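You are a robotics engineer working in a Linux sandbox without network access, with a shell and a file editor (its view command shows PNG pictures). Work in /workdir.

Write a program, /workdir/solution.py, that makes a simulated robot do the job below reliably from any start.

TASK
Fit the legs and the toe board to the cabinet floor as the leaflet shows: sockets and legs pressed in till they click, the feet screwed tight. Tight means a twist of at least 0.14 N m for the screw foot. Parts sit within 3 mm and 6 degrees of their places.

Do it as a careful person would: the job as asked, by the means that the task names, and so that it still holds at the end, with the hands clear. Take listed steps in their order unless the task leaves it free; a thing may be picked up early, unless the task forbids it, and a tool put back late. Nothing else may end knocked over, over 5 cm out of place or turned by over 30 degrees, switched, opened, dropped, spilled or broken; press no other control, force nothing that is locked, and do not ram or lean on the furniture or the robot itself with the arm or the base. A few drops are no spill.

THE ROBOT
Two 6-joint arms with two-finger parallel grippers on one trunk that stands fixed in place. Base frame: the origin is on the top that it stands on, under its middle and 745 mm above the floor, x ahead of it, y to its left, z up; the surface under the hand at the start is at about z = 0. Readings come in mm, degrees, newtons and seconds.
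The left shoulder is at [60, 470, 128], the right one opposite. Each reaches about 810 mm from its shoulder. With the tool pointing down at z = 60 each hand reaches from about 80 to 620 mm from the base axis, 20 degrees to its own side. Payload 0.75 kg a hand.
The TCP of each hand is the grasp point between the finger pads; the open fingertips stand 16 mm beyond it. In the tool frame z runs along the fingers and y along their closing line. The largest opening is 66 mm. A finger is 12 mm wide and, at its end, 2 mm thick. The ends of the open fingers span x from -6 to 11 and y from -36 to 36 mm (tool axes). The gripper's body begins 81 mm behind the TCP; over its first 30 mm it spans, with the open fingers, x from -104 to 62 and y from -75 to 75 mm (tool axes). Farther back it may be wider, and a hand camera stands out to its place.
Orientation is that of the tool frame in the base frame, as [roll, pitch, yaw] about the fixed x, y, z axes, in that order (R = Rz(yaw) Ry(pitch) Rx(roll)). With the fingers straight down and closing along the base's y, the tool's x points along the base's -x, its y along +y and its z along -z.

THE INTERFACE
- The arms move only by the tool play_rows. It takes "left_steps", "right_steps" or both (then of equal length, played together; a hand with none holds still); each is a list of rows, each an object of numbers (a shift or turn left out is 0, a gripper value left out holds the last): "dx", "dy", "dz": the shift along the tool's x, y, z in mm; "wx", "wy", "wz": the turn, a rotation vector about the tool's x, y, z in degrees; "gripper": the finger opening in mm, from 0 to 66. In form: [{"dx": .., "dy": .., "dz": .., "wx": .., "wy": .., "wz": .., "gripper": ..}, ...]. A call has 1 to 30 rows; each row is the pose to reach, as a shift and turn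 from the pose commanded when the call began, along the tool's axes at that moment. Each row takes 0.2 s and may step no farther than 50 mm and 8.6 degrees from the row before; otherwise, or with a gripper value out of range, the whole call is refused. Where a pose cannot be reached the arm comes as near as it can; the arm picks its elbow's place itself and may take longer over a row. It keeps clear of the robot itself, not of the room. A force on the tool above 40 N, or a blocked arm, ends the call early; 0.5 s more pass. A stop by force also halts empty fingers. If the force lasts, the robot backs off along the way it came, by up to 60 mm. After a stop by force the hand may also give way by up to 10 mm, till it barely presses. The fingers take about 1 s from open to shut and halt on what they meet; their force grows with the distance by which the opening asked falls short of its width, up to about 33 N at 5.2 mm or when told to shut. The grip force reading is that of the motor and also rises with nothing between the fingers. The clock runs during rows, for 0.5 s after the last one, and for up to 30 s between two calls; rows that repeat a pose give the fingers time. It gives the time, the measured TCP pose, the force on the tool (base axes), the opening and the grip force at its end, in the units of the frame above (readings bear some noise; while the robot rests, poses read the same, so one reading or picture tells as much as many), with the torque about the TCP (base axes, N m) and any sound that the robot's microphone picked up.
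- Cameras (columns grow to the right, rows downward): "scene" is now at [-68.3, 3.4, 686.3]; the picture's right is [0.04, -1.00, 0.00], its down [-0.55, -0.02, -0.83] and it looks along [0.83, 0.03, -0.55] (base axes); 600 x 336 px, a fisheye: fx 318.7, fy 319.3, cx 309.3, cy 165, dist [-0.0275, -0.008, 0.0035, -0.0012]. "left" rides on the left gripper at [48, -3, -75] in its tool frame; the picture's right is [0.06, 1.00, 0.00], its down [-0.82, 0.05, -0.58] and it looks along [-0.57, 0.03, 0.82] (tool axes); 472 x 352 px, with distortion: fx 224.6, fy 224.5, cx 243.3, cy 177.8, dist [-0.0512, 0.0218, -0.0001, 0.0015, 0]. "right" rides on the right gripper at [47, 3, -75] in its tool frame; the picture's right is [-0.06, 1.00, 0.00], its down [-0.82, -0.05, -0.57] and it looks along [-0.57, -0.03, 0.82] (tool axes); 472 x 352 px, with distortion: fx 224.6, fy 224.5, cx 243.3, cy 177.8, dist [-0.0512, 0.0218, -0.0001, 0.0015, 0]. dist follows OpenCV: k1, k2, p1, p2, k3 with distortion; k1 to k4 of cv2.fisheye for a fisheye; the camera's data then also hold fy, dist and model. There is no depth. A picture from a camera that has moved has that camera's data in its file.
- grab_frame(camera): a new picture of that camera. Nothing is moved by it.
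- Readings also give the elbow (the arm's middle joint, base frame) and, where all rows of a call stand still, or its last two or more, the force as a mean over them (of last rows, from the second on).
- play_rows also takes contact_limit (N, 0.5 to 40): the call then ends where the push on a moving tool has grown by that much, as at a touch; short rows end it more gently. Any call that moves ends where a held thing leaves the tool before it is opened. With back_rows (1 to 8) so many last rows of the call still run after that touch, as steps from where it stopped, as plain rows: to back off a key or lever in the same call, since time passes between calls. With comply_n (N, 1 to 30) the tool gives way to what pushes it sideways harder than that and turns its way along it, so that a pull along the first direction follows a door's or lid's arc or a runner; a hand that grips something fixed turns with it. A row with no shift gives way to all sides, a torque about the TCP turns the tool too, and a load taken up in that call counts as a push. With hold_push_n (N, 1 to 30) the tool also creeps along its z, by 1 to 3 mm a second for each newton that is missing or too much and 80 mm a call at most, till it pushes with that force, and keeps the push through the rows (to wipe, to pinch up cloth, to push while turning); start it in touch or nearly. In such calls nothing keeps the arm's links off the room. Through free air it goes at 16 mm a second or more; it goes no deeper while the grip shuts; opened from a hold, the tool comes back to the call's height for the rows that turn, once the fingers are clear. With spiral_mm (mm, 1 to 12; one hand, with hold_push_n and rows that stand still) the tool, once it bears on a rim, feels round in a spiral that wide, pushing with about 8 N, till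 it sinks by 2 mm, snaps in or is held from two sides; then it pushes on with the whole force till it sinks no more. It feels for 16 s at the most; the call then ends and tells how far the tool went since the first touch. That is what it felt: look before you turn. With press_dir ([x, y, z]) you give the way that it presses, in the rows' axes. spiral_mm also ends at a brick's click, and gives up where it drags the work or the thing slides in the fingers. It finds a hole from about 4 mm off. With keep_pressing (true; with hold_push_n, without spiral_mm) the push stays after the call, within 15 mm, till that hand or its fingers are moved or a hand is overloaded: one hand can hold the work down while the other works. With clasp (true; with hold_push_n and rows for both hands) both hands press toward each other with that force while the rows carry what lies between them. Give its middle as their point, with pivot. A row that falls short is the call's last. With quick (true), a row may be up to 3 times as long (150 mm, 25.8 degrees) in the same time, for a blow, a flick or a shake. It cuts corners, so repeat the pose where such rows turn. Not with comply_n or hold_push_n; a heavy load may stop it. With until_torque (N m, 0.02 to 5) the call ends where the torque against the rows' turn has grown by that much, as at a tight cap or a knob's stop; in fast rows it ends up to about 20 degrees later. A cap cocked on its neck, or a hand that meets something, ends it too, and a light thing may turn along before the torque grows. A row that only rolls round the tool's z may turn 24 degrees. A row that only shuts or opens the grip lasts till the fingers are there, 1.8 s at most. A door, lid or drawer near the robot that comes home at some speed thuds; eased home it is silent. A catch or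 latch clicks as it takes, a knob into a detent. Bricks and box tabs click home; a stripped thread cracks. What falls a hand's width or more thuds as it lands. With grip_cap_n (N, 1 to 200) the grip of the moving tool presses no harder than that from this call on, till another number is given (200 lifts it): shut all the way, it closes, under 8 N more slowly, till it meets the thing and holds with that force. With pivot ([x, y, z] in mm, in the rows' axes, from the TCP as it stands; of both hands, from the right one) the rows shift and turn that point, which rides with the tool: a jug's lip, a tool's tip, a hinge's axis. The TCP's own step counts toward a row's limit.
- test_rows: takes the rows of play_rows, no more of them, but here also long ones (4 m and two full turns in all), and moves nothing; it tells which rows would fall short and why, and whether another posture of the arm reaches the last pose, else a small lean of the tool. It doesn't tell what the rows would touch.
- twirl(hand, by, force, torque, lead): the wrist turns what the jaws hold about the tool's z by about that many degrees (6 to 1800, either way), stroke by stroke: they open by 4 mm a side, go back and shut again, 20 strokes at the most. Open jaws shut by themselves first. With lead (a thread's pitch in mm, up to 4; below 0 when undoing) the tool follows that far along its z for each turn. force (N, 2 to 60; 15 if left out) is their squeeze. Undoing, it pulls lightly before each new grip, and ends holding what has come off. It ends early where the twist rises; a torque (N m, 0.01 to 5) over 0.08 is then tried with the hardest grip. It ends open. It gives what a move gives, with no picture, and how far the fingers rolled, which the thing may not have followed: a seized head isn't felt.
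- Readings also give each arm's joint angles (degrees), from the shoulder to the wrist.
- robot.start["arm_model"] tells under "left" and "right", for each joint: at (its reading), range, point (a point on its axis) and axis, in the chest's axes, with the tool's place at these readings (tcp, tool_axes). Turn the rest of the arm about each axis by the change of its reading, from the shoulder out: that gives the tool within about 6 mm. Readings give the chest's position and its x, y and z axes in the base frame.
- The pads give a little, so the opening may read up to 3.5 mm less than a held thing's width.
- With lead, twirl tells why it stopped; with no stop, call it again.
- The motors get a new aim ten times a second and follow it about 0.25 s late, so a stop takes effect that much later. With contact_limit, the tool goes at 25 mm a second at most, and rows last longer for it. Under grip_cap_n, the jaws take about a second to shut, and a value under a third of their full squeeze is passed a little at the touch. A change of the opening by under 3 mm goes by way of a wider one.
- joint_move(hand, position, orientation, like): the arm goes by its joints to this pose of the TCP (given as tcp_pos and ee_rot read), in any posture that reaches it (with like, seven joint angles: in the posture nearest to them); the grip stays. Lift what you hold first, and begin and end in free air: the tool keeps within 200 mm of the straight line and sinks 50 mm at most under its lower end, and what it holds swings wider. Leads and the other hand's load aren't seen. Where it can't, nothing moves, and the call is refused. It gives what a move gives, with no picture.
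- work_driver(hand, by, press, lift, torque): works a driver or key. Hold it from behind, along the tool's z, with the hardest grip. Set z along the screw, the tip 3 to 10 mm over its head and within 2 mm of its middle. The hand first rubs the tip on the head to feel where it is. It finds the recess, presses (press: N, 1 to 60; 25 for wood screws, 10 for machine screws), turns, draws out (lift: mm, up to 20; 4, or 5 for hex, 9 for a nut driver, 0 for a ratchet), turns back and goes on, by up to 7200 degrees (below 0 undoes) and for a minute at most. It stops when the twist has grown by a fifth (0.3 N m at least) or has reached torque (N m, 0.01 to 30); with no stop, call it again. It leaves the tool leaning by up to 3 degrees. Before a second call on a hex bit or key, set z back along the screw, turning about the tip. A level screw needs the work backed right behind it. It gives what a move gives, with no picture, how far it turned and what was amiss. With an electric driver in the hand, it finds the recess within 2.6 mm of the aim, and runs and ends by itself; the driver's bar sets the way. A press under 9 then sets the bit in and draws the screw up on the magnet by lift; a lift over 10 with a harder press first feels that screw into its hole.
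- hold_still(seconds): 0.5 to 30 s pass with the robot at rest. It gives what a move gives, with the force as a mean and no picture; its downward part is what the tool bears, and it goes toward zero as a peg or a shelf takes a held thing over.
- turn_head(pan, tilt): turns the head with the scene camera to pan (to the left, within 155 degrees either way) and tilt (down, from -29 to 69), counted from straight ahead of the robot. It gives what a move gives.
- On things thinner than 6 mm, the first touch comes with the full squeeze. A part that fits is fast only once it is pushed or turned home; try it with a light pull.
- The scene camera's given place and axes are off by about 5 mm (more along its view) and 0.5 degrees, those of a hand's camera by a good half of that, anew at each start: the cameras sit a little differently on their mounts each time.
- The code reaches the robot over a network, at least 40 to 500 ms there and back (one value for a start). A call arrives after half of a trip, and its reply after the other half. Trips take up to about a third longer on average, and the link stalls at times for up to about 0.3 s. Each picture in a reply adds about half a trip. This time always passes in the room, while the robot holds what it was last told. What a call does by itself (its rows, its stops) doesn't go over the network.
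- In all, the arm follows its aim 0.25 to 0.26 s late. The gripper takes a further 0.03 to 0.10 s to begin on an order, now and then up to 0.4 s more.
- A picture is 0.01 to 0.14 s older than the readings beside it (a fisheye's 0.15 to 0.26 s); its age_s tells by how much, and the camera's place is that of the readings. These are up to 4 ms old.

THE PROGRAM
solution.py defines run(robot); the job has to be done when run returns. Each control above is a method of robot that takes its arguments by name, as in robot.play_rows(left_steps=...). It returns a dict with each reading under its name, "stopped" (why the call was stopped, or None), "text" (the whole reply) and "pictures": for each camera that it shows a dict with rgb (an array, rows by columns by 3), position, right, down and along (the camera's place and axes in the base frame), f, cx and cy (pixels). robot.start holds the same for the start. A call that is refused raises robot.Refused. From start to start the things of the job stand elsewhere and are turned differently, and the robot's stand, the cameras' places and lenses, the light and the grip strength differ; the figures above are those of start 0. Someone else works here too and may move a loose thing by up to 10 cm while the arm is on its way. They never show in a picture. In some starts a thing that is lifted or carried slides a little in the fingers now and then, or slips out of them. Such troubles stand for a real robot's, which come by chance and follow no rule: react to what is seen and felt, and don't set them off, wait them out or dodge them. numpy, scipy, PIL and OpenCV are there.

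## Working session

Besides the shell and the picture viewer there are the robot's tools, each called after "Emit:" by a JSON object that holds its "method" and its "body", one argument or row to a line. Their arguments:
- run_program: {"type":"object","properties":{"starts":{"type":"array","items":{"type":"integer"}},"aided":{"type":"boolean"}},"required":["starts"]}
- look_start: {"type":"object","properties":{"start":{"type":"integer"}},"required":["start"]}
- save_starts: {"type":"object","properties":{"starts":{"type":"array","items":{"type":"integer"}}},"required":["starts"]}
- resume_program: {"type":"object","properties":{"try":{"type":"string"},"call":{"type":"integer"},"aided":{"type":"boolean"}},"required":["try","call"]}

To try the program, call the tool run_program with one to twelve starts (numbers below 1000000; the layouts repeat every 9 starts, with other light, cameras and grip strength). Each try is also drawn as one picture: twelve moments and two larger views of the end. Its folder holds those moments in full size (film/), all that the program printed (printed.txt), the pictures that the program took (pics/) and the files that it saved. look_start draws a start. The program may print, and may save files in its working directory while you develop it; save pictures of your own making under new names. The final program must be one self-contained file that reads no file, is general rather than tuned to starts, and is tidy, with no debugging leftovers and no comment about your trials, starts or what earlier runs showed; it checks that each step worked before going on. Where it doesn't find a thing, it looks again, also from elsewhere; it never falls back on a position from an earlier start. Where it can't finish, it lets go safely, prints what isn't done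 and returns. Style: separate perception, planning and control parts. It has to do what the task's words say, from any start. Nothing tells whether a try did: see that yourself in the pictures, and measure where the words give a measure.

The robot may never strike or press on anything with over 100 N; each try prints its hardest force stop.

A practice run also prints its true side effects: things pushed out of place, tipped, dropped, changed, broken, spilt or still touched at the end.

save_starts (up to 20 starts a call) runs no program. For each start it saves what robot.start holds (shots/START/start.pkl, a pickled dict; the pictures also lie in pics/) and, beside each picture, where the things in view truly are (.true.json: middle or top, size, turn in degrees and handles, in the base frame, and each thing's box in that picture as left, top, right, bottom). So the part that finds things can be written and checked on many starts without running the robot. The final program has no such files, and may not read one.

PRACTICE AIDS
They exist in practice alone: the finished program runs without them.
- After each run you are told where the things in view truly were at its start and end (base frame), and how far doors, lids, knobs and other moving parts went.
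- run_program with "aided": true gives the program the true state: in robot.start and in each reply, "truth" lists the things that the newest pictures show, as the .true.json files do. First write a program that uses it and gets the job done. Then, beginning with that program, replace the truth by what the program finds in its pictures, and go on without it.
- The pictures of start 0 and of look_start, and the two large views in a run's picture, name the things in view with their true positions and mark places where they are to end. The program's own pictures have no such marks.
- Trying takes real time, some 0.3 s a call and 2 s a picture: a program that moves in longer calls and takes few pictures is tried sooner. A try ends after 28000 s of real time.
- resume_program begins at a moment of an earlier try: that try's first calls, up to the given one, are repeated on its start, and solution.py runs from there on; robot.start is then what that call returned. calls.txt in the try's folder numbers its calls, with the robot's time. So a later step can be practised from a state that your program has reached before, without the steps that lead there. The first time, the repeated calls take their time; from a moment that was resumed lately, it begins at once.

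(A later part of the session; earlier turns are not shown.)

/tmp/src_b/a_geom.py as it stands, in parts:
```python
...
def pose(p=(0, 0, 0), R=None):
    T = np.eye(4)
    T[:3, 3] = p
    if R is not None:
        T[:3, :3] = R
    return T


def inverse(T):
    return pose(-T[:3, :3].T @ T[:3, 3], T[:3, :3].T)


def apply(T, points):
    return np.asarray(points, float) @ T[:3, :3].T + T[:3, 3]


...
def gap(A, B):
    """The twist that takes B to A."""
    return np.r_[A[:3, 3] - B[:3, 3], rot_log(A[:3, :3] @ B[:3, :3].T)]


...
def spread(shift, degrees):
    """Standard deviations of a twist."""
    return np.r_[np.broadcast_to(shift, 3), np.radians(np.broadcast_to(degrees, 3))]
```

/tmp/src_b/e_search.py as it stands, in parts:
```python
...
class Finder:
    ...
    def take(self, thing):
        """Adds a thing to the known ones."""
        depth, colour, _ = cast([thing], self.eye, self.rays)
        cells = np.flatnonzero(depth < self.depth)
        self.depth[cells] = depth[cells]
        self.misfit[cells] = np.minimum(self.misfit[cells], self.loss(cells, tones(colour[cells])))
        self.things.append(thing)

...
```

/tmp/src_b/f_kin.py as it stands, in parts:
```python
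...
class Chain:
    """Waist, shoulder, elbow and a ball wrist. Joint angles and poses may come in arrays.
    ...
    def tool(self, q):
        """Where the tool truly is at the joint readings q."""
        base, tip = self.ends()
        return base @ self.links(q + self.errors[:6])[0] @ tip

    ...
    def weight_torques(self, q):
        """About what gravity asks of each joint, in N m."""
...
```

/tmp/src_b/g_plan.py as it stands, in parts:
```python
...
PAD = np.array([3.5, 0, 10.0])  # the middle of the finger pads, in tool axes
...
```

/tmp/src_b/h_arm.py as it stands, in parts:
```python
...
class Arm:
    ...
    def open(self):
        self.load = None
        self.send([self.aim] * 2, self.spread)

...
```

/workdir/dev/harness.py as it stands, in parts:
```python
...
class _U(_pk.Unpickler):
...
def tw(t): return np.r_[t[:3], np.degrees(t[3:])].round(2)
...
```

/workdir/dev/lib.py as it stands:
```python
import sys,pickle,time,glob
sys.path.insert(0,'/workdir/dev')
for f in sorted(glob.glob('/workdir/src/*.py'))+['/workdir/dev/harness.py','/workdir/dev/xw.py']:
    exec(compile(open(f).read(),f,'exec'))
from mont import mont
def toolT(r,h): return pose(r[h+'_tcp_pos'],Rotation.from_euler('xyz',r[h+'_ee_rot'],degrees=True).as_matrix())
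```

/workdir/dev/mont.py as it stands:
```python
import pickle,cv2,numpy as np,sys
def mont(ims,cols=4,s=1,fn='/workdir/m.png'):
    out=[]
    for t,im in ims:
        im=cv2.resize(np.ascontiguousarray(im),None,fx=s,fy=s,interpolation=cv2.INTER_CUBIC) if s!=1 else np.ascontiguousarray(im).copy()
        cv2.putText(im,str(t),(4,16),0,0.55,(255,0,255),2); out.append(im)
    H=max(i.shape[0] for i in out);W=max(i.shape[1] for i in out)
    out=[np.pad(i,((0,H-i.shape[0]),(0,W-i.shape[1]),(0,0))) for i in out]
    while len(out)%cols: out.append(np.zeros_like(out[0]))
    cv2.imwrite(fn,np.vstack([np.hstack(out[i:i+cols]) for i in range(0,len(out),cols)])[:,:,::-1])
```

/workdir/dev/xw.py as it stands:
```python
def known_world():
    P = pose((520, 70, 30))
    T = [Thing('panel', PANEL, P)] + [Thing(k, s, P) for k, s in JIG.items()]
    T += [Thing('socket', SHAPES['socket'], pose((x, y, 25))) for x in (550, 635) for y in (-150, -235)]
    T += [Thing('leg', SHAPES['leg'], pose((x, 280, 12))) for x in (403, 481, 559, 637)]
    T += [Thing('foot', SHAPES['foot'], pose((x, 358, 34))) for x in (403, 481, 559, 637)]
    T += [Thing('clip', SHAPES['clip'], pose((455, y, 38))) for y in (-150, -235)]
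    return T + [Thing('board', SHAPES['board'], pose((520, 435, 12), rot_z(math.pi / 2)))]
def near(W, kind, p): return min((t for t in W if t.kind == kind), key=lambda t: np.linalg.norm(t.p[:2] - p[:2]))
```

```bash
cd /workdir/dev; export OMP_NUM_THREADS=1 OPENBLAS_NUM_THREADS=1; cat > t51.py <<'E'
exec(open('lib.py').read())
from scipy.optimize import least_squares
def load(run,h):
    d=pickle.load(open(f'/tmp/kin_{run}.pkl','rb')); c=Chain.__new__(Chain); c.__dict__.update(d['chains'][h])
    D=[e for e in d['data'] if e['hand']==h and e['sup']>0.55 and e['cnt']>100]
    return c,D,d['mounts'][h]
def fitmodel(c,D,mount,flex,back,t0=0.03,verbose=0):
    tau=np.array([c.weight_torques(e['q']) for e in D]); Q=np.array([e['q'] for e in D])
    T=[e['cam']@inverse(mount) for e in D]
    L=[np.linalg.cholesky(np.linalg.inv(np.linalg.inv(e['info']+np.diag(spread(20,10)**-2))+np.diag(spread(0.3,0.1)**2))).T for e in D]
    sig=np.r_[Chain.FIRST_DOUBT,np.radians([1,1,1,5,5,5])*flex+1e-9,np.radians([1]*6)*back+1e-9]
    def res(x,raw=False):
        p=x*sig; c.errors=p[:18]
        M=c.tool(Q+p[18:24]*tau+p[24:30]*np.tanh(tau/t0))
        g=np.array([gap(a,b) for a,b in zip(T,M)])
        if raw: return g
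        return np.r_[np.concatenate([l@v for l,v in zip(L,g)]),x]
    r=least_squares(res,np.zeros(30),loss='soft_l1')
    g=res(r.x,True); p=r.x*sig
    return r.cost/len(D),g,p,tau
if __name__=='__main__':
  for run in ('017_start287','017_start302','017_start291'):
    for h in ('left','right'):
        c,D,m=load(run,h)
        if len(D)<15: continue
        for flex,back in ((0,0),(1,0),(0,1),(1,1)):
            cost,g,p,tau=fitmodel(c,D,m,flex,back)
            print(run,h,len(D),flex,back,'cost %.2f'%cost,'rms',tw(np.sqrt((g**2).mean(0))),'flex',np.degrees(p[18:24]).round(2),'back',np.degrees(p[24:30]).round(2))
        print('  tau range',tau.min(0).round(2),tau.max(0).round(2))
E
python3 t51.py
```

```text
017_start287 left 43 0 0 cost 1.35 rms [1.84 0.7  0.57 0.15 0.27 0.17] flex [-0.  0. -0. -0.  0.  0.] back [0. 0. 0. 0. 0. 0.]
017_start287 left 43 1 0 cost 1.34 rms [1.86 0.66 0.55 0.15 0.27 0.17] flex [-0.    0.02  0.   -0.08  0.01  0.  ] back [-0. -0.  0. -0.  0.  0.]
017_start287 left 43 0 1 cost 1.34 rms [1.83 0.7  0.57 0.15 0.28 0.16] flex [-0. -0. -0. -0. -0. -0.] back [ 0.   -0.25  0.16 -0.02  0.04  0.  ]
017_start287 left 43 1 1 cost 1.32 rms [1.85 0.67 0.55 0.15 0.28 0.16] flex [-0.    0.02  0.   -0.01 -0.06 -0.  ] back [ 0.   -0.41  0.21 -0.02  0.06  0.  ]
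  tau range [ 0.    3.53  2.67 -0.4   0.   -0.  ] [0.   7.28 3.35 0.18 0.33 0.  ]
017_start287 right 25 0 0 cost 0.84 rms [0.42 0.48 0.38 0.14 0.11 0.13] flex [0. 0. 0. 0. 0. 0.] back [0. 0. 0. 0. 0. 0.]
017_start287 right 25 1 0 cost 0.81 rms [0.4  0.48 0.38 0.14 0.11 0.12] flex [-0.    0.01  0.07  0.11 -0.23  0.  ] back [ 0.  0.  0. -0.  0.  0.]
017_start287 right 25 0 1 cost 0.82 rms [0.42 0.47 0.38 0.14 0.11 0.13] flex [-0.  0. -0.  0. -0.  0.] back [-0.   -0.11  0.12 -0.02 -0.09  0.  ]
017_start287 right 25 1 1 cost 0.80 rms [0.39 0.48 0.38 0.14 0.11 0.12] flex [ 0.    0.01  0.07  0.17 -0.16  0.  ] back [ 0.   -0.21  0.02 -0.03 -0.05  0.  ]
  tau range [ 0.    4.86  2.85 -0.37  0.   -0.  ] [0.   7.64 3.3  0.15 0.34 0.  ]
017_start302 left 51 0 0 cost 2.65 rms [1.48 0.79 0.8  0.18 0.29 0.19] flex [ 0. -0.  0.  0. -0.  0.] back [0. 0. 0. 0. 0. 0.]
017_start302 left 51 1 0 cost 2.58 rms [1.49 0.9  0.78 0.16 0.29 0.2 ] flex [ 0.   -0.01 -0.14  0.65  0.24  0.  ] back [-0.  0.  0.  0.  0.  0.]
017_start302 left 51 0 1 cost 2.62 rms [1.48 0.79 0.8  0.17 0.29 0.2 ] flex [ 0.  0. -0.  0.  0. -0.] back [ 0.   -0.19 -0.81  0.03 -0.07  0.  ]
017_start302 left 51 1 1 cost 2.56 rms [1.49 0.91 0.79 0.16 0.29 0.2 ] flex [-0.   -0.02 -0.13  0.66  0.32  0.  ] back [-0.    0.13 -0.58  0.   -0.11  0.  ]
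  tau range [ 0.    4.1   2.8  -0.39  0.   -0.  ] [0.   7.77 3.41 0.1  0.44 0.  ]
017_start302 right 24 0 0 cost 1.37 rms [0.53 0.68 0.44 0.18 0.13 0.08] flex [-0.  0. -0. -0. -0. -0.] back [-0.  0.  0. -0.  0.  0.]
017_start302 right 24 1 0 cost 1.36 rms [0.52 0.68 0.43 0.18 0.13 0.08] flex [ 0.   -0.01  0.09 -0.   -0.15  0.  ] back [ 0.  0.  0. -0.  0.  0.]
017_start302 right 24 0 1 cost 1.30 rms [0.51 0.63 0.45 0.2  0.13 0.08] flex [-0. -0. -0. -0. -0.  0.] back [-0.    0.27  0.11 -0.09 -0.05  0.  ]
017_start302 right 24 1 1 cost 1.29 rms [0.51 0.62 0.43 0.2  0.13 0.08] flex [-0.   -0.01  0.13  0.15 -0.18  0.  ] back [ 0.    0.35 -0.13 -0.09 -0.03  0.  ]
  tau range [ 0.    4.86  2.86 -0.36  0.   -0.  ] [0.   7.46 3.29 0.17 0.34 0.  ]
017_start291 left 27 0 0 cost 1.21 rms [1.01 0.43 1.46 0.16 0.27 0.17] flex [-0. -0.  0.  0.  0. -0.] back [-0. -0.  0. -0.  0.  0.]
017_start291 left 27 1 0 cost 1.21 rms [1.02 0.43 1.46 0.16 0.27 0.17] flex [-0.    0.   -0.03 -0.01  0.01  0.  ] back [ 0.  0.  0. -0.  0.  0.]
017_start291 left 27 0 1 cost 1.20 rms [1.02 0.43 1.46 0.16 0.27 0.17] flex [ 0.  0.  0. -0.  0.  0.] back [ 0.    0.14 -0.27 -0.01  0.01  0.  ]
017_start291 left 27 1 1 cost 1.20 rms [1.01 0.42 1.46 0.16 0.27 0.17] flex [-0.   -0.    0.03  0.15 -0.09 -0.  ] back [ 0.    0.17 -0.34 -0.02  0.01  0.  ]
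  tau range [ 0.    1.16  2.85 -0.43 -0.08 -0.  ] [0.   7.74 3.41 0.28 0.44 0.  ]
017_start291 right 39 0 0 cost 1.46 rms [1.02 0.96 1.42 0.19 0.34 0.2 ] flex [0. 0. 0. 0. 0. 0.] back [0. 0. 0. 0. 0. 0.]
017_start291 right 39 1 0 cost 1.44 rms [1.01 0.96 1.41 0.19 0.34 0.2 ] flex [-0.   -0.01  0.16  0.12 -0.34 -0.  ] back [-0. -0.  0.  0.  0.  0.]
017_start291 right 39 0 1 cost 1.45 rms [1.01 0.95 1.42 0.19 0.34 0.2 ] flex [-0.  0. -0. -0. -0. -0.] back [-0.   -0.08  0.24 -0.01 -0.1   0.  ]
017_start291 right 39 1 1 cost 1.42 rms [1.01 0.95 1.41 0.19 0.34 0.2 ] flex [-0.   -0.02  0.21  0.42 -0.36  0.  ] back [-0.    0.03 -0.21 -0.06 -0.04  0.  ]
  tau range [ 0.    1.59  2.83 -0.19  0.01 -0.  ] [0.   7.63 3.3  0.36 0.36 0.  ]
```

```bash
cd /workdir/dev; export OMP_NUM_THREADS=1 OPENBLAS_NUM_THREADS=1; cat > t52.py <<'E'
exec(open('t51.py').read().split("if __name__")[0])
for run,h in (('017_start302','left'),('017_start287','left')):
    d=pickle.load(open(f'/tmp/kin_{run}.pkl','rb')); c,D,m=load(run,h)
    fitmodel(c,D,m,0,0)
    print(run,np.degrees(c.errors[:6]).round(1),tw(c.errors[6:12]),tw(c.errors[12:]))
    for e in d['data']:
        if e['hand']!=h: continue
        T=e['cam']@inverse(m); g=gap(T,c.tool(e['q'])); o=gap(T,e['tool'])
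        if e['n']>(480 if '302' in run else 560) or np.linalg.norm(g[:3])>2.5: print(e['n'],np.degrees(e['q']).round().astype(int),T[:3,3].round().astype(int),'%.2f/%d'%(e['sup'],e['cnt']),'glob',tw(g).round(1),'online',o[:3].round(1),'sd',np.sqrt(np.diag(np.linalg.inv(e['info']+1e-6*np.eye(6))))[:3].round(1))
E
python3 t52.py
```

```text
017_start302 [ 0.4 -0.3 -1.1 -3.3  5.   1.1] [ 0.57 -0.16  0.43  0.1   0.04 -0.08] [ 8.1  -6.29  0.71  0.51  1.1  -0.07]
50 [ 26  42  55   8  60 -15] [607 179  75] 0.85/89 glob [ 1.7  0.  -3.4  0.3 -1.2  0.3] online [ 1.4 -0.2 -3.9] sd [1.  0.5 2. ]
61 [ 26  43  52   8  63 -15] [605 176  81] 0.83/141 glob [ 1.1  0.6 -2.4  0.  -0.6  0.1] online [ 0.9  0.3 -2.7] sd [1.  0.4 2.3]
152 [43 55 31 -1 42  4] [603 -31 128] 0.85/138 glob [ 2.2  0.4 -1.9 -0.4  0.3 -0.5] online [ 2.8 -0.2 -2.4] sd [2.2 1.3 2. ]
190 [ 28   4 109   4  56 -12] [407 277 108] 0.76/228 glob [ 4.4  0.   0.2  0.1  0.6 -0.1] online [ 4.7 -0.2  0.2] sd [0.5 0.5 0.5]
258 [ 43  -3 143 -79  43 127] [395 355  83] 0.60/69 glob [ 0.   2.4 -0.8  0.4  0.1  0.1] online [1.6 0.9 0.5] sd [0.6 0.4 0.5]
272 [ 46  55  28 -15  43  21] [601 -32 162] 0.85/71 glob [-1.3  1.6 -2.1 -0.3  0.2 -0.7] online [-0.1  1.7 -2.2] sd [6.5 2.1 5. ]
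471 [29 37 50 -2 65 10] [608 177 164] 0.75/117 glob [ 4.8  1.8 -0.5 -0.6  1.3 -0.4] online [ 4.8  1.  -0.9] sd [2.  3.3 4.6]
552 [ 15  54  28  45  86 -82] [603 179 145] 0.80/233 glob [-2.5 -0.6 -1.9  0.3 -0.1  0.4] online [-3.  -0.4 -1.9] sd [1.  2.7 1.2]
558 [ 16  37  59  43  62 -73] [603 178 153] 0.82/150 glob [ 0.4 -1.1 -0.2 -0.1 -0.   0.1] online [-0.1 -0.5 -0.5] sd [1.3 2.1 1. ]
621 [ 15  53  30  45  85 -81] [604 179 146] 0.79/241 glob [-1.8 -0.2 -1.1  0.2 -0.1  0.3] online [-2.1  0.4 -1.2] sd [0.9 2.4 1.1]
627 [ 16  37  59  43  62 -73] [603 178 153] 0.79/151 glob [ 0.2 -1.1 -0.3 -0.2 -0.   0.1] online [-0.3 -0.3 -0.6] sd [1.5 2.1 0.9]
673 [ 15  54  28  45  86 -81] [604 180 147] 0.79/238 glob [-2.5 -0.2 -1.9  0.2 -0.1  0.4] online [-2.7  0.5 -1.8] sd [1.  2.5 1.1]
679 [ 16  37  58  43  62 -73] [605 179 154] 0.82/148 glob [ 1.  -1.4  0.4 -0.1 -0.   0. ] online [ 0.4 -0.3 -0. ] sd [1.2 2.1 1.1]
725 [ 15  53  29  45  86 -81] [605 181 149] 0.78/239 glob [-1.9 -0.  -1.5  0.2 -0.1  0.3] online [-2.   0.8 -1.6] sd [1.  2.4 1.2]
731 [ 16  37  59  43  62 -73] [604 179 153] 0.81/150 glob [ 1.1 -1.7  0.6 -0.  -0.1 -0. ] online [ 0.4 -0.2 -0.1] sd [1.2 2.2 1.1]
770 [ 15  53  30  44  85 -82] [605 180 140] 0.79/232 glob [-1.4 -1.3 -1.5  0.2 -0.1  0.2] online [-1.5 -0.  -1.6] sd [1.  2.9 1.2]
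776 [ 20   8 110 -13  44  48] [476 359  86] 0.83/112 glob [-0.4 -0.1 -0.  -0.1 -0.1 -0.1] online [-2.6 -0.2  0.2] sd [0.8 0.4 0.5]
782 [37 15 86 -4 56 19] [473 174 151] 0.88/91 glob [ 0.9 -0.8  0.8  0.1  0.3 -0. ] online [ 0.1 -0.6  0.7] sd [1.  0.6 1.3]
789 [38 15 84 -4 59 19] [474 173 166] 0.92/123 glob [ 0.9 -0.8  0.5  0.1  0.3  0. ] online [ 0.  -0.6  0.4] sd [1.  0.6 1. ]
791 [  35   28   64    3   83 -141] [472 173 155] 0.87/188 glob [ 0.6 -0.   0.9 -0.1  0.1 -0. ] online [ 1.3 -0.1  0.2] sd [1.7 0.8 1.8]
842 [  35   27   67    3   81 -160] [471 175 148] 0.90/311 glob [ 0.6 -0.   0.3 -0.   0.1 -0.1] online [ 0.9 -0.2 -0.1] sd [1.1 0.5 1.1]
845 [38 10 97  0 53  9] [431 185 134] 0.89/510 glob [ 0.4 -0.5 -0.3  0.1 -0.  -0.1] online [-0.1 -0.1 -0.6] sd [0.2 0.4 0.5]
847 [35 25 78  1 66 13] [477 175 109] 0.95/183 glob [ 1.  -0.8  0.3  0.   0.  -0.1] online [-0.  -0.  -0.2] sd [0.4 0.5 0.8]
856 [36 25 78  1 65 16] [477 173 104] 0.94/156 glob [ 1.  -0.6  0.   0.   0.1 -0. ] online [ 0.   0.1 -0.2] sd [0.4 0.6 1. ]
858 [38 10 97  0 53  9] [430 184 133] 0.86/515 glob [ 0.2 -0.3 -0.3  0.1 -0.1 -0.1] online [-0.1 -0.1 -0.3] sd [0.2 0.3 0.5]
860 [ 50  27  77  10  40 -14] [432   0 129] 0.70/294 glob [ 0.7  1.   0.7 -0.   0.1 -0.1] online [0.2 0.9 0.5] sd [0.3 0.7 0.7]
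876 [ 3 15 90  3 64  4] [517 433 122] 0.88/128 glob [ 0.9 -1.1 -0.4 -0.3 -0.1 -0. ] online [-0.6 -0.1 -0.3] sd [2.6 0.6 0.5]
882 [ 46  34  55   7  82 -45] [428  68 154] 0.91/200 glob [ 0.7  0.3  0.5  0.   0.2 -0. ] online [0.5 0.9 0.6] sd [0.8 3.1 1.1]
892 [ 45  33  58   8  79 -46] [431  71 147] 0.87/358 glob [ 0.3  0.6 -0.2 -0.1  0.1 -0.1] online [ 0.1  1.  -0. ] sd [0.5 1.2 0.8]
894 [ 48  37  57 -18  36  28] [556  -5 171] 0.82/140 glob [ 3.1 -0.4 -1.2 -0.2  0.4 -0.6] online [ 3.1  0.4 -1.1] sd [4.  1.2 3.1]
896 [ 48  28  63  10  52 -15] [455   1 187] 0.78/214 glob [ 1.   0.3  0.4  0.   0.2 -0.2] online [0.3 0.8 0.4] sd [1.  0.8 0.7]
898 [27 20 76  4 47 -4] [574 196 187] 0.82/137 glob [ 3.6 -0.2 -0.3 -0.2  0.8 -0.1] online [ 2.6  0.6 -0.5] sd [2.8 1.2 1.7]
900 [35 29 53  3 92  5] [478 173 196] 0.92/393 glob [ 1.1 -1.1  0.4  0.2  0.2 -0. ] online [ 0.4 -0.1  0.1] sd [0.6 0.6 0.4]
902 [ 54  26  68 -11  72  55] [412  70 158] 0.81/666 glob [ 0.8 -0.2 -0.5  0.3  0.  -0. ] online [-0.   0.  -0.5] sd [0.2 0.9 0.3]
017_start287 [ 0.7 -0.3  0.2 -2.9  0.6 -3. ] [-0.25 -0.07 -0.09  0.01 -0.22  0.19] [-2.73  4.58  1.21  0.22  0.31 -0.1 ]
12 [ 25   7  85   0  88 -15] [425 315 211] 0.62/350 glob [11.3  1.7 -0.6 -0.5  1.4 -0.8] online [-1.  -4.6 -1.2] sd [1.7 0.7 1.2]
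49 [27 46 48  4 67  1] [603 186  79] 0.84/70 glob [ 0.4  0.  -3.2  0.2 -1.   0.1] online [ 0.9  0.3 -3. ] sd [1.3 0.6 2.6]
173 [ 39  42  59  48  53 -66] [471 -21 124] 0.85/177 glob [ 1.3 -1.4 -1.8 -0.4  0.3 -0.3] online [ 2.3 -1.5 -2.2] sd [1.  0.9 0.8]
531 [27 38 50  4 67  1] [600 187 148] 0.81/115 glob [ 2.1  1.6 -1.6 -0.5  0.3 -0.2] online [ 2.2  1.5 -1.8] sd [2.  2.1 3.4]
538 [27 38 49  3 68  2] [601 185 164] 0.81/98 glob [ 3.6  1.8 -1.6 -0.5  0.8 -0.3] online [ 3.8  1.6 -1.8] sd [2.2 2.4 3.4]
610 [ 15  51  34  43  85 -74] [600 186 145] 0.80/247 glob [ 0.8 -1.4 -0.6 -0.1  0.1 -0.1] online [ 1.4 -0.4 -0.6] sd [0.9 2.4 1. ]
612 [ 24  -1 122 -14  47  59] [399 366  84] 0.75/189 glob [ 1.3  0.5 -0.1  0.1 -0.  -0.1] online [-0.1 -0.1  0.1] sd [0.3 0.4 0.4]
617 [35 18 82  1 62 10] [470 182 153] 0.94/195 glob [0.3 0.1 0.1 0.  0.1 0. ] online [0.  0.1 0.3] sd [0.6 0.5 0.7]
625 [35 17 81  1 63 10] [469 183 167] 0.94/227 glob [0.3 0.1 0.1 0.  0.1 0. ] online [0.1 0.1 0.3] sd [0.6 0.5 0.6]
627 [  35   31   59    3   89 -141] [469 182 157] 0.83/206 glob [-0.   0.2  0.2  0.  -0.1 -0. ] online [ 0.4 -0.2  0.2] sd [1.  0.5 0.5]
679 [  35   29   63    3   87 -160] [465 184 150] 0.89/350 glob [-0.1  0.   0.5 -0.1 -0.3 -0. ] online [ 0.2 -0.1  0.4] sd [0.9 0.5 1.1]
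682 [38 12 94  0 58 14] [427 192 134] 0.79/498 glob [ 0.1  0.1 -0.2  0.  -0.1 -0. ] online [-0.2 -0.  -0.4] sd [0.3 0.3 0.5]
684 [ 49  29  74  10  45 -10] [427   7 132] 0.79/288 glob [ 0.6  0.5  0.7  0.   0.2 -0.2] online [0.6 0.8 0.6] sd [0.4 0.7 0.8]
700 [ 4 10 99  1 53  9] [512 443 126] 0.86/120 glob [-0.   0.1 -0.  -0.2 -0.1 -0. ] online [-1.1  0.1 -0. ] sd [2.2 0.6 0.5]
709 [ 42  28  66  17  73 -47] [420  79 151] 0.88/169 glob [ 0.1 -0.6  0.1  0.1 -0.   0.1] online [ 0.  -0.1  0. ] sd [0.9 8.  1.3]
721 [ 42  30  64  15  73 -46] [426  78 145] 0.90/322 glob [-0.1 -0.3 -0.4 -0.  -0.1  0. ] online [-0.   0.2 -0.3] sd [0.6 1.3 0.8]
723 [ 36  41  51  28  44 -31] [569  24 174] 0.83/151 glob [ 0.6 -0.2 -0.  -0.   0.1 -0.1] online [ 1.2  0.2 -0.1] sd [1.8 1.  1.2]
725 [ 59  23  83 -35  36  56] [418   6 169] 0.80/158 glob [ 1.2  2.5  1.4 -0.1  0.4 -0.4] online [0.9 2.5 0.6] sd [2.5 2.3 1.7]
727 [ 18  29  63  25  64 -43] [581 220 179] 0.83/89 glob [ 3.1  0.1 -3.1 -0.6  0.4 -0.5] online [ 2.9  0.5 -3.7] sd [2.5 1.5 4.7]
729 [ 35  33  48   3  98 -21] [472 179 194] 0.92/325 glob [ 0.2  0.2 -0.5 -0.1  0.1  0. ] online [ 0.   0.2 -0.5] sd [1.2 0.4 0.9]
731 [ 56  24  64 -10  83  60] [372  79 202] 0.93/637 glob [-0.3  0.2 -0.2  0.  -0.   0.1] online [-0.1 -0.2 -0.1] sd [0.4 0.7 0.5]
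733 [ 41  30  64  18  74 -47] [424  77 144] 0.87/307 glob [-0.1  0.3 -0.  -0.  -0.1 -0. ] online [ 0.1  0.4 -0. ] sd [0.6 1.3 0.9]
745 [ 41  29  65  17  73 -47] [424  79 145] 0.83/270 glob [-0.  -0.1 -0.2 -0.1 -0.1 -0. ] online [ 0.   0.2 -0.2] sd [0.8 1.4 1.1]
747 [ 56  23  63 -10  83  60] [373  78 205] 0.95/636 glob [-0.2  0.2 -0.5  0.  -0.   0. ] online [-0.1  0.  -0.2] sd [0.4 0.7 0.4]
```

```bash
cd /workdir; for r in 017_start302 017_start287 017_start291; do echo == $r; grep -B1 -E "^.{11}fit> ok" runs/$r/trace.txt | grep look | cut -c1-190 | head -8; done; grep -n -A32 "screw foot" runs/017_start302/trace.txt | sed -n '/605\.\|60[0-9]\.[0-9] *17/,+30p' | cut -c1-200 | head -60
```

```text
== 017_start302
  61   114   look> l [-0.2  0.1 -0.2  0.   0.  -0. ] sup 0.74/249 socket [605.8 174.8  29.9] lean [0.1 0.1] 0.65/109 est-true [ 0.8 -0.1 -0.6] true [605.0, 175.0, 38.0] y141.0 t0
  94   178   look> l [ 0.2 -0.1 -0.2  0.1  0.  -0. ] sup 0.87/380 socket [475.1 174.9  30.3] lean [0.  0.1] 0.70/107 est-true [ 0.1 -0.  -0.2] true [475.0, 175.0, 38.0] y147.0 t0
 115   215   look> r [ 0.   0.2 -0.1  0.   0.   0. ] sup 0.80/229 socket [605.3 -35.4  29.8] lean [-0.6 -0.7] 0.65/119 est-true [0.3 0.5 0.3] true [605.0, -36.0, 37.0] y119.0 t0
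 135   246   look> r [-0.3  0.1  0.2 -0.   0.   0. ] sup 0.90/497 socket [475.1 -35.2  30.2] lean [0.2 0. ] 0.69/111 est-true [ 0.2 -0.2 -0.3] true [475.0, -35.0, 38.0] y122.0 t0
 172   313   look> l [ 0.2  0.2 -0.1  0.   0.  -0. ] sup 0.82/389 leg [474.6 -34.5  34.2] lean [ 0.2 -0.4] 0.74/121 est-true [ 0.8  0.2 -0. ] true [474.0, -35.0, 68.0] y30.0 t0
 188   338   look> l [-0.4  0.2 -0.  -0.   0.   0. ] sup 0.75/295 leg [604.9 175.4  34.2] lean [ 0.6 -0.3] 0.63/120 est-true [-0.8  0.2 -0. ] true [606.0, 175.0, 68.0] y79.0 t0
 205   365   look> l [-0.1 -0.1 -0.3  0.  -0.   0. ] sup 0.88/540 leg [474.5 175.2  34.9] lean [0.  0.1] 0.65/121 est-true [-0.5  0.3  0.7] true [475.0, 175.0, 68.0] y101.0 t0
 236   429   look> l [-0.1  0.1 -0.2 -0.   0.  -0. ] sup 0.80/460 clip [475.5 175.3  56.8] lean [-0.1  0.2] yaw 0.2 0.65/105 est-true [-0.3 -0.8  0.7] true [460.0, 176.0, 49.0] y90.0 t0
== 017_start287
  60   103   look> l [ 0.1 -0.   0.  -0.   0.   0. ] sup 0.78/227 socket [605.2 175.   29.6] lean [0.1 0.2] 0.65/108 est-true [ 0.2  0.  -0.9] true [605.0, 175.0, 38.0] y161.0 t0
  98   168   look> l [-0.  -0.  -0.2  0.   0.   0. ] sup 0.82/336 socket [475.2 174.9  29.8] lean [-0.   0.2] 0.65/109 est-true [ 0.2 -0.  -0.7] true [475.0, 175.0, 38.0] y139.0 t0
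 118   200   look> r [ 0.1  0.2 -0.1 -0.   0.1  0. ] sup 0.83/243 socket [604.7 -35.3  30.3] lean [-0.2 -0.2] 0.67/116 est-true [-0.3  0.6  0.8] true [605.0, -36.0, 37.0] y118.0 t0
 135   225   look> r [-0.1 -0.   0.1 -0.   0.   0. ] sup 0.88/462 socket [475.1 -35.1  30.3] lean [0.3 0.1] 0.66/108 est-true [ 0.1 -0.1  0.8] true [475.0, -35.0, 37.0] y110.0 t0
 156   266   look> l [ 0.4 -0.1 -0.   0.  -0.   0. ] sup 0.57/163 leg [602.8 -34.8  33.2] lean [-0.1 -1. ] 0.50/107 est-true [-2.3  0.6 -1. ] true [605.0, -36.0, 68.0] y-29.0 t0
 173   292   look> l [ 0.3 -0.1 -0.1 -0.   0.   0. ] sup 0.69/380 leg [474.4 -34.8  33.3] lean [-0.4 -0.8] 0.55/134 est-true [ 0.2 -0.3 -1. ] true [474.0, -35.0, 68.0] y80.0 t0
 189   316   look> l [ 0.2 -0.1 -0.  -0.   0.   0. ] sup 0.75/313 leg [604.1 175.2  33.9] lean [ 0.4 -0.1] 0.63/116 est-true [ 0.4  0.2 -0.3] true [604.0, 175.0, 68.0] y90.0 t0
 205   338   look> l [ 0.3 -0.1 -0.2  0.  -0.   0. ] sup 0.87/475 leg [474.2 175.3  34.5] lean [-0.1 -0.1] 0.62/119 est-true [0.2 0.2 0.3] true [474.0, 175.0, 68.0] y111.0 t0
== 017_start291
 108   214   look> l [ 0.1  0.   0.1 -0.   0.   0. ] sup 0.81/218 socket [605.2 175.   29.9] lean [-0.3  0.4] 0.67/114 est-true [ 0.2  0.1 -0.6] true [605.0, 175.0, 38.0] y105.0 t0
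 143   282   look> l [ 0.3 -0.2  0.3  0.   0.  -0. ] sup 0.73/303 socket [474.6 175.   29.5] lean [ 0.1 -0. ] 0.68/107 est-true [ 0.6  0.  -1. ] true [474.0, 175.0, 38.0] y146.0 t0
 167   325   look> r [ 0.1  0.1  0.1  0.   0.  -0. ] sup 0.81/258 socket [604.9 -35.2  30. ] lean [-0.1 -0.1] 0.67/126 est-true [ 0.9 -0.2  0.5] true [604.0, -35.0, 37.0] y100.0 t0
 191   363   look> r [ 0.1  0.1  0.2 -0.  -0.   0. ] sup 0.88/455 socket [475.1 -35.2  30.2] lean [0.3 0.1] 0.65/108 est-true [ 1.1  0.8 -0.3] true [474.0, -36.0, 38.0] y123.0 t0
200- 275   509   look> r [-0.5 -0.1 -0.4 -0.   0.   0. ] sup 0.61/190 foot [605.8 -37.4 113.8] lean [-0.2 -0.4] 0.71/86 est-true [-0.2 -0.4  0.4] true [606.0, -37.0, 111.0] y40.0 t0
201- 278   516    settle> [ 0.4 -0.9 -1. ]
202- 282   523   stroke> [54. 79. -1. 80.] push 4.0 twist 0.30 miss [ 2.5 -1.6 -0.4] []
203- 283   526    settle> [ 0.9 -0.6 -0.6]
204- 287   534   stroke> [54. 79. -1. 80.] push 4.0 twist 0.32 miss [ 2.2 -1.7 -0.9] []
205- 288   537    settle> [ 0.8 -1.  -0.3]
206- 292   545   stroke> [54. 79. -1. 80.] push 4.0 twist 0.29 miss [ 1.7 -1.8 -2.8] []
207- 293   548    settle> [ 0.4 -0.3 -0.4]
208- 297   556   stroke> [54. 79. -1. 80.] push 4.0 twist 0.30 miss [ 1.9 -0.7 -0.4] []
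209- 298   559    settle> [ 0.4 -0.3 -0.8]
210- 302   567   stroke> [54. 79. -1. 80.] push 4.0 twist 0.29 miss [ 1.7 -1.2 -0.6] []
211- 303   570    settle> [-0.3 -0.8 -1.1]
212- 307   577   stroke> [54. 79. -1. 80.] push 4.0 twist 0.31 miss [ 1.5 -1.8  1.7] []
213- 308   580    settle> [0.3 0.4 0.3]
214- 312   588   stroke> [54. 79. -1. 80.] push 4.0 twist 0.31 miss [ 2.1 -2.2  0.1] []
215- 313   591    settle> [ 0.1  0.8 -0.5]
216- 317   599   stroke> [54. 79. -1. 80.] push 4.0 twist 0.31 miss [ 2.7 -2.2  0.5] []
217- 318   602    settle> [ 0.1  0.2 -0.4]
218- 322   610   stroke> [54. 79. -1. 80.] push 4.0 twist 0.29 miss [ 2.7 -1.3  2.2] []
219- 323   613    settle> [-0.2  0.2 -1.2]
220- 327   621   stroke> [54. 79. -1. 80.] push 4.0 twist 0.34 miss [ 1.7 -1.1 -3.9] []
221- 328   624    settle> [0.6 0.2 0.4]
222- 332   632   stroke> [54. 79. -1. 80.] push 4.0 twist 0.28 miss [ 2.1 -2.1  0.8] []
223- 333   635    settle> [-0.7 -0.  -0.5]
224- 337   643   stroke> [54. 79. -1. 80.] push 4.0 twist 0.27 miss [ 2.2 -1.6  2.1] []
225- 338   646    settle> [-0.2 -0.6 -0.2]
226- 342   654   stroke> [54. 79. -1. 80.] push 4.0 twist 0.32 miss [ 1.7 -1.1 -0.7] []
227- 343   657    settle> [-0.1  0.6  0.2]
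228- 345   660    bear> 22.0 miss [ 0.2  0.6 -0.2] z 0.0 F [ 5.   2.2 26.4] w 45.1 []
229- 349   666   stroke> [54. 59. -1. 60.] push 22.0 twist 0.49 miss [ 2.1 -2.1  0.4] []leg 118 foot-leg -101 leg-soc 10 clip nan foot [605.0, -36.0, 102.0]
230- 350   668    settle> [0.6 0.4 0.1]
293: 471   920  screw foot [605.4 174.8 113.2] lean [0.2 0.1]
294- 473   925   look> l [-0.3 -1.3  0.2  0.1 -0.3  0.1] sup 0.78/471 foot [605.5 174.7 113.4] lean [0.2 0. ] 0.81/99 est-true [0.5 0.7 0. ] true [605.0, 174.0, 111.0] y50.0 t0
295- 476   933    settle> [0.4 0.7 0. ]
296- 480   943   stroke> [ 42.  37. -98. 135.] push 4.0 twist 0.21 miss [ 5.4 -2.7  5.7] ['pop']
297- 481   948    settle> [ 0.4  0.2 -0.7]
298- 485   957   stroke> [ 42.  37. -98. 135.] push 4.0 twist 0.26 miss [ 3.1  0.1 -3.2] ['pop']
299- 486   962    settle> [ 0.2  1.  -0.4]
300- 490   970   stroke> [ 42.  37. -98. 135.] push 4.0 twist 0.24 miss [ 4.6 -1.3  4.9] ['pop']
301- 491   975    settle> [0.4 0.9 0.1]
302- 495   984   stroke> [ 42.  37. -98. 135.] push 4.0 twist 0.27 miss [ 3.8 -0.3  4.5] ['pop']
303- 496   989    settle> [ 0.6  0.6 -0.3]
304- 500   998   stroke> [ 42.  37. -98. 135.] push 4.0 twist 0.23 miss [ 3.2 -0.5  3.6] ['pop']
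305- 501  1003    settle> [ 0.5 -0.1  0.5]
306- 505  1012   stroke> [ 42.  37. -98. 135.] push 4.0 twist 0.21 miss [ 2.4 -0.4  0.9] ['pop']
307- 506  1016    settle> [ 0.2 -0.2  0.5]
308- 510  1025   stroke> [ 42.  37. -98. 135.] push 4.0 twist 0.19 miss [ 2.2 -2.   7.1] ['pop']
309- 511  1028    settle> [-0.6 -0.2 -0.4]
310- 515  1037   stroke> [ 42.  -4. -98.  95.] push 4.0 twist 0.22 miss [ 2.  -1.1  0.7] ['pop']
311- 516  1040    settle> [ 0.7 -0.6  0.5]
312- 518  1043    bear> 22.0 miss [-1.3 -1.1 -3. ] z 0.0 F [ 1.8 -0.9 22.7] w 44.8 ['pop']
313- 522  1048   stroke> [ 42. -38. -98.  60.] push 22.0 twist 0.20 miss [ 0.6 -1.3  2.1] ['pop']leg -11 foot-leg 41 leg-soc -150 clip nan foot [604.0, 176.0, 105.0]
314- 523  1051    settle> [ 0.6 -0.3  0.3]
315- 525  1054    bear> 22.0 miss [-0.5 -0.8 -1.9] z 0.0 F [ 2.9 -1.3 23.6] w 45.1 ['pop']
316- 529  1060   stroke> [ 42. -38. -98.  60.] push 22.0 twist 0.15 miss [ 2.1 -1.5  8.7] ['pop']leg -12 foot-leg -18 leg-soc -151 clip nan foot [604.0, 175.0, 106.0]
317- 530  1062    settle> [ 0.3 -0.6  0.5]
318- 532  1065    bear> 22.0 miss [-0.7  0.1 -2.5] z 0.0 F [ 3.7 -1.9 24.3] w 45.4 ['pop']
319- 536  1071   stroke> [ 42. -38. -98.  60.] push 22.0 twist 0.20 miss [ 1.1 -1.  -0.9] ['pop']leg -14 foot-leg -77 leg-soc -153 clip nan foot [604.0, 175.0, 106.0]
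320- 537  1074    settle> [-0.7 -1.3  0.5]
321- 539  1077    bear> 22.0 miss [-1.2 -1.1 -2.4] z 0.0 F [ 1.9 -0.3 26.1] w 44.8 ['pop']
```

```bash
cd /workdir/dev; export OMP_NUM_THREADS=1 OPENBLAS_NUM_THREADS=1; cat > t53.py <<'E'
exec(open('t51.py').read().split("if __name__")[0])
def fit2(c,D,mount,use):
    tau=np.array([c.weight_torques(e['q']) for e in D]); Q=np.array([e['q'] for e in D]); Qm=Q.mean(0)
    T=[e['cam']@inverse(mount) for e in D]; base=(c.upper,c.fore,c.reach)
    L=[np.linalg.cholesky(np.linalg.inv(np.linalg.inv(e['info']+np.diag(spread(20,10)**-2))+np.diag(spread(0.3,0.1)**2))).T for e in D]
    sig=np.r_[Chain.FIRST_DOUBT,np.array([5,5])*('len' in use)+1e-9,np.full(6,0.03)*('gain' in use)+1e-9,np.full(6,0.02)*('quad' in use)+1e-9, np.radians([1,1,1,5,5,5])*('flex' in use)+1e-9]
    def res(x,raw=False):
        p=x*sig; c.errors=p[:18]; c.upper=base[0]+p[18]; c.fore=base[1]+p[19]
        M=c.tool(Q+p[20:26]*(Q-Qm)+p[26:32]*(Q-Qm)**2+p[32:38]*tau)
        g=np.array([gap(a,b) for a,b in zip(T,M)])
        if raw: return g
        return np.r_[np.concatenate([l@v for l,v in zip(L,g)]),x]
    r=least_squares(res,np.zeros(38),loss='soft_l1')
    g=res(r.x,True); p=r.x*sig; c.upper,c.fore,c.reach=base
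    return r.cost/len(D),g,p
for run in ('017_start287','017_start302','017_start291'):
    for h in ('left','right'):
        c,D,m=load(run,h)
        for use in ('','len','gain','gain quad','len gain quad flex'):
            cost,g,p=fit2(c,D,m,use)
            print(run[-3:],h[0],len(D),use.ljust(18),'cost %.2f'%cost,'len',p[18:20].round(1),'gain%',(100*p[20:26]).round(1),'quad',(100*p[26:32]).round(1),[g[i,:3].round(1) for i,e in enumerate(D) if e['n']==552 and '302' in run])
print(np.degrees(c.bend),c.upper,c.fore,c.reach)
E
python3 t53.py
```

```text
287 l 43                    cost 1.35 len [ 0. -0.] gain% [-0. -0. -0.  0.  0.  0.] quad [-0.  0.  0.  0.  0.  0.] []
287 l 43 len                cost 1.31 len [ 0.5 -0.7] gain% [-0.  0. -0. -0. -0.  0.] quad [-0.  0.  0.  0.  0.  0.] []
287 l 43 gain               cost 1.32 len [-0. -0.] gain% [-0.   0.1 -0.1  0.1 -0.   0.1] quad [-0.  0.  0.  0.  0.  0.] []
287 l 43 gain quad          cost 1.27 len [-0. -0.] gain% [-0.   0.  -0.   0.2 -0.   0.1] quad [ 0.3  1.1 -0.4 -0.1 -0.   0. ] []
287 l 43 len gain quad flex cost 1.24 len [ 1.  -0.4] gain% [-0.1  0.1 -0.2  0.1  0.   0.1] quad [ 0.3  1.1 -0.5 -0.   0.  -0. ] []
287 r 25                    cost 0.84 len [-0. -0.] gain% [ 0. -0.  0. -0.  0. -0.] quad [0. 0. 0. 0. 0. 0.] []
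287 r 25 len                cost 0.83 len [ 0.3 -0.2] gain% [0. 0. 0. 0. 0. 0.] quad [0. 0. 0. 0. 0. 0.] []
287 r 25 gain               cost 0.81 len [-0. -0.] gain% [ 0.   0.1  0.  -0.1  0.1  0.1] quad [0. 0. 0. 0. 0. 0.] []
287 r 25 gain quad          cost 0.78 len [-0.  0.] gain% [-0.   0.1  0.1 -0.1  0.1  0.1] quad [ 0.3 -0.  -0.1 -0.1  0.2 -0. ] []
287 r 25 len gain quad flex cost 0.77 len [-0.8 -0.1] gain% [0.1 0.5 0.2 0.4 0.1 0.1] quad [ 0.4 -0.2 -0.1 -0.1  0.2 -0. ] []
302 l 51                    cost 2.65 len [ 0. -0.] gain% [-0.  0.  0. -0.  0. -0.] quad [-0. -0. -0.  0. -0.  0.] [array([-2.5, -0.6, -1.9])]
302 l 51 len                cost 2.34 len [-1.6 -1.8] gain% [-0. -0.  0. -0. -0. -0.] quad [ 0. -0. -0. -0.  0.  0.] [array([-1.6,  0.2, -2.1])]
302 l 51 gain               cost 2.48 len [0. 0.] gain% [-0.4 -0.4 -0.2 -0.2 -0.  -0. ] quad [-0. -0.  0.  0.  0.  0.] [array([-1.9, -0.2, -2.3])]
302 l 51 gain quad          cost 2.15 len [0. 0.] gain% [-0.5 -0.7 -0.5 -0.2  0.1  0. ] quad [ 0.4  0.5  0.5 -0.3  0.3  0. ] [array([-1.6, -0. , -1.7])]
302 l 51 len gain quad flex cost 1.77 len [-1.9 -4.6] gain% [0.1 0.1 0.6 2.1 0.9 0.1] quad [ 0.1  1.1 -0.   0.4  0.3  0. ] [array([-1.2, -0.2, -0.6])]
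302 r 24                    cost 1.37 len [0. 0.] gain% [ 0.  0.  0. -0.  0.  0.] quad [0. 0. 0. 0. 0. 0.] []
302 r 24 len                cost 1.35 len [-0.5  0. ] gain% [-0. -0. -0. -0.  0.  0.] quad [0. 0. 0. 0. 0. 0.] []
302 r 24 gain               cost 1.36 len [ 0. -0.] gain% [ 0.  -0.1 -0.1 -0.1 -0.  -0.1] quad [-0.  0.  0. -0.  0.  0.] []
302 r 24 gain quad          cost 1.31 len [-0.  0.] gain% [ 0.1 -0.  -0.   0.1 -0.   0. ] quad [-0.4  0.6 -0.3 -0.4  0.1  0.1] []
302 r 24 len gain quad flex cost 1.28 len [-1.5 -0.4] gain% [ 0.4  0.2  0.1  0.3 -0.2  0. ] quad [-0.2  0.4 -0.1 -0.5  0.1  0.1] []
291 l 27                    cost 1.21 len [-0. -0.] gain% [-0.  0.  0.  0.  0.  0.] quad [0. 0. 0. 0. 0. 0.] []
291 l 27 len                cost 1.15 len [-0.7 -0.3] gain% [ 0. -0.  0. -0. -0.  0.] quad [-0.  0.  0.  0.  0.  0.] []
291 l 27 gain               cost 1.12 len [-0. -0.] gain% [-0.  -0.2 -0.3 -0.1 -0.1  0.1] quad [-0.  0.  0.  0.  0.  0.] []
291 l 27 gain quad          cost 1.01 len [ 0. -0.] gain% [ 0.  -0.1 -0.1  0.1 -0.   0. ] quad [ 0.5  0.3 -0.2 -0.   0.2 -0.1] []
291 l 27 len gain quad flex cost 0.99 len [-0.2  0.2] gain% [ 0.1  0.2 -0.1 -0.1 -0.   0. ] quad [ 0.6  0.2 -0.2  0.   0.2 -0.1] []
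291 r 39                    cost 1.46 len [ 0. -0.] gain% [-0. -0.  0.  0.  0.  0.] quad [0. 0. 0. 0. 0. 0.] []
291 r 39 len                cost 1.42 len [-0.8  0.7] gain% [ 0. -0. -0.  0.  0.  0.] quad [0. 0. 0. 0. 0. 0.] []
291 r 39 gain               cost 1.44 len [-0. -0.] gain% [ 0.  -0.2 -0.1 -0.2  0.  -0. ] quad [-0.  0.  0.  0.  0.  0.] []
291 r 39 gain quad          cost 1.26 len [-0. -0.] gain% [-0.  -0.1  0.2  0.1  0.3  0. ] quad [-0.3  0.9 -0.6  0.5 -0.1 -0.1] []
291 r 39 len gain quad flex cost 1.24 len [0.4 1.3] gain% [-0.2 -0.2 -0.1  0.2  0.1  0. ] quad [-0.4  0.8 -0.5  0.6 -0.1 -0.1] []
11.207571534825158 305.9305149866551 299.9720987025293 199.7113166548155
```

```bash
cd /workdir/dev; export OMP_NUM_THREADS=1 OPENBLAS_NUM_THREADS=1; cat > t54.py <<'E'
exec(open('lib.py').read())
run,h,a,b=sys.argv[1],sys.argv[2],int(sys.argv[3]),int(sys.argv[4])
log=pickle.load(open(f'/workdir/runs/{run}/log.pkl','rb'))
fs=sorted(glob.glob(f'/workdir/runs/{run}/state_*.pkl'),key=lambda f:abs(int(f.split('_')[-1][:-4])-a))
with open(fs[0],'rb') as f:
    u=_U(f); u.robot=None; _,job=u.load()
arm=job.worker.arms[h]; B=pose((520,70,30))@inverse(job.scene.frame); print(fs[0])
for n,name,k,r in log:
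    if a<=n<=b and h+'_tcp_pos' in r:
        arm.load=None; arm.take(r); rows=k.get(h+'_steps',[])
        print(n,name[:5],len(rows),'pad',apply(B,apply(arm.T,PAD)).round(1),'q',np.degrees(arm.q).round(1),'F',arm.force,'M',arm.moment,'w',arm.opening,r.get('heard') or '')
E
python3 t54.py 017_start302 left 474 490; python3 t54.py 017_start302 right 340 356;  grep -n "pop" ../runs/017_start287/trace.txt | head -2
```

```text
/workdir/runs/017_start302/state_471.pkl
474 play_ 5 pad [605.3 176.3 120.4] q [ 16.3  37.7  61.5  44.2  59.6 -75.8] F [-1.3 -0.2  3.1] M [ 0.12  0.13 -0.17] w 64.1 
475 play_ 4 pad [603.9 176.6 109.3] q [ 14.8  53.7  33.7  44.9  83.9 -83.3] F [ 5.8 -1.4  0.8] M [ 0.14  0.12 -0.15] w 64.1 
476 play_ 19 pad [605.8 176.2 120.9] q [ 40.5  47.4  43.7 -38.3  76.2  80.1] F [-12.   11.4  -1.4] M [-0.16 -0.1  -0.16] w 64.1 
477 play_ 2 pad [606.1 175.4 121.4] q [ 40.6  47.7  43.1 -38.4  76.6  80.1] F [-3.6  2.   2.3] M [-0.04  0.09  0.05] w 45.4 
478 play_ 19 pad [609.6 174.5 129.8] q [ 14.7  52.1  33.5  45.8  82.6 -85.4] F [-7.  -0.7  6.5] M [-0.09 -0.53  0.18] w 45.4 
479 play_ 4 pad [607.7 173.5 129.1] q [ 14.9  52.7  32.3  45.3  83.6 -83.9] F [-15.3   3.6  -4.6] M [0.17 0.16 0.17] w 45.4 pop
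480 play_ 2 pad [610.8 173.7 126.5] q [ 14.7  52.7  32.9  45.8  82.5 -85.3] F [ 6.8 -1.5 -1.8] M [-0.1  -0.03  0.09] w 64.4 
481 play_ 20 pad [605.8 175.7 119. ] q [ 40.5  47.9  43.  -38.3  76.7  80.1] F [-11.5  10.2  -2.3] M [-0.18 -0.1  -0.18] w 64.4 
482 play_ 2 pad [606.2 175.7 119.7] q [ 40.5  48.1  42.5 -38.3  77.   79.9] F [-5.7  5.   0.4] M [-0.17 -0.01 -0.11] w 45.4 
483 play_ 19 pad [608.3 177.  122. ] q [ 14.5  51.8  35.3  45.7  82.  -85.9] F [-10.2   1.5   1.8] M [-0.19 -0.45  0.22] w 45.4 
484 play_ 4 pad [608.1 176.5 119.1] q [ 14.6  52.5  34.4  45.5  82.5 -85.1] F [18.2 -4.1  2.7] M [ 0.23  0.32 -0.14] w 45.4 
485 play_ 2 pad [608.5 176.5 116.5] q [ 14.6  52.5  35.   45.6  82.  -85.8] F [ 8.  -2.1 -0.8] M [ 0.1   0.02 -0.05] w 64.4 
486 play_ 20 pad [605.6 176.5 118.2] q [ 40.5  47.5  44.  -38.4  76.1  80.2] F [-11.6  10.1  -1. ] M [-0.21 -0.09 -0.16] w 64.4 
487 play_ 2 pad [605.8 176.4 118. ] q [ 40.5  47.5  43.9 -38.4  76.1  80.3] F [-3.5  3.3  1.4] M [0.11 0.04 0.02] w 44.8 
488 play_ 19 pad [609.3 176.4 123. ] q [ 14.5  52.2  34.5  45.9  82.3 -86.3] F [-9.2  0.6  3.8] M [-0.13 -0.56  0.2 ] w 44.8 
489 play_ 4 pad [608.  175.6 125.5] q [ 14.6  52.4  33.5  45.6  83.  -85.1] F [-16.3   4.8  -4.7] M [-0.04  0.11  0.1 ] w 44.8 
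490 play_ 2 pad [610.  175.  123.5] q [ 14.6  52.5  33.9  45.9  82.3 -86.2] F [-8.3  2.3 -2.8] M [ 0.05 -0.22  0.18] w 63.8 
/workdir/runs/017_start302/state_365.pkl
340 play_ 12 pad [606.2 -35.8 111.4] q [-49.3  56.5  34.7  48.2  59.6 -70.4] F [-10.8 -12.7   3.9] M [ 0.16 -0.01  0.24] w 44.8 
341 play_ 4 pad [606.4 -36.2 111.5] q [-49.3  56.6  34.6  47.9  59.7 -70.5] F [ 6.   7.7 -2.1] M [-0.04  0.25 -0.17] w 44.8 
342 play_ 2 pad [606.8 -35.7 111.9] q [-49.3  56.5  34.7  48.1  59.4 -70.5] F [10.4 11.3  1. ] M [-0.03  0.19 -0.19] w 63.8 
343 play_ 9 pad [605.1 -34.2 112.2] q [-32.7  44.   58.5 -40.3  33.1  47. ] F [-10.7  -5.5   0.9] M [-0.02 -0.21 -0.14] w 63.8 
344 play_ 2 pad [605.2 -34.3 112.1] q [-32.6  44.2  58.1 -40.2  33.7  46.7] F [-8.2 -5.2  1.1] M [ 0.15 -0.1  -0.15] w 45.1 
345 play_ 4 pad [605.3 -34.1 111.8] q [-32.7  44.1  58.4 -40.2  33.1  46.4] F [ 5.   2.2 26.4] M [ 0.15  0.04 -0.01] w 45.1 
346 play_ 11 pad [606.7 -36.4 111.3] q [-49.1  56.2  35.3  47.8  59.1 -70.2] F [ -9.1 -11.7  20.8] M [ 0.32 -0.07  0.42] w 45.1 
347 play_ 4 pad [606.8 -36.4 111.5] q [-49.1  56.3  35.1  47.8  59.2 -70.3] F [ 3.9  2.7 -1. ] M [0.2  0.1  0.22] w 45.1 
348 play_ 2 pad [607.2 -36.7 112.4] q [-49.2  56.2  35.2  48.1  59.1 -70.5] F [ 4.1  5.1 -0.6] M [0.08 0.02 0.04] w 64.1 
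350 play_ 9 pad [605.7 -34.4 111.7] q [-32.7  44.3  57.9 -39.4  33.7  46.1] F [-13.2  -6.4   1. ] M [ 0.   -0.23 -0.13] w 64.1 
351 play_ 2 pad [605.8 -34.2 112.2] q [-32.7  44.3  57.8 -39.5  33.8  45.9] F [-11.4  -6.8  -0.5] M [ 0.25 -0.22 -0.15] w 45.4 
352 play_ 4 pad [605.7 -34.  111.8] q [-32.7  44.2  58.4 -40.5  33.   46.9] F [ 1.3  0.9 25.7] M [ 0.21 -0.17 -0.07] w 45.4 
353 play_ 11 pad [606.7 -36.5 111.9] q [-49.1  55.8  35.9  47.7  58.6 -70. ] F [ -7.7 -12.3  20.6] M [ 0.26 -0.12  0.42] w 45.4 
354 play_ 4 pad [607.1 -36.5 112. ] q [-49.1  55.9  35.7  47.8  58.7 -70.2] F [-2.1 -2.5 -1.7] M [ 0.03 -0.08  0.02] w 45.4 
355 play_ 2 pad [607.5 -36.7 112.5] q [-49.   55.9  35.7  47.9  58.7 -70.1] F [ 2.3  1.4 -1.1] M [0.07 0.11 0.01] w 64.4 
226: 360   638   stroke> [54. 59. -1. 60.] push 22.0 twist 0.30 miss [ 1.  -0.2 -0.2] ['pop']leg -65 foot-leg -18 leg-soc -172 clip nan foot [604.0, -35.0, 102.0]
228: 363   643    bear> 22.0 miss [ 0.2  0.9 -0.5] z 0.0 F [ 8.6  4.4 26.3] w 45.4 ['pop']
```

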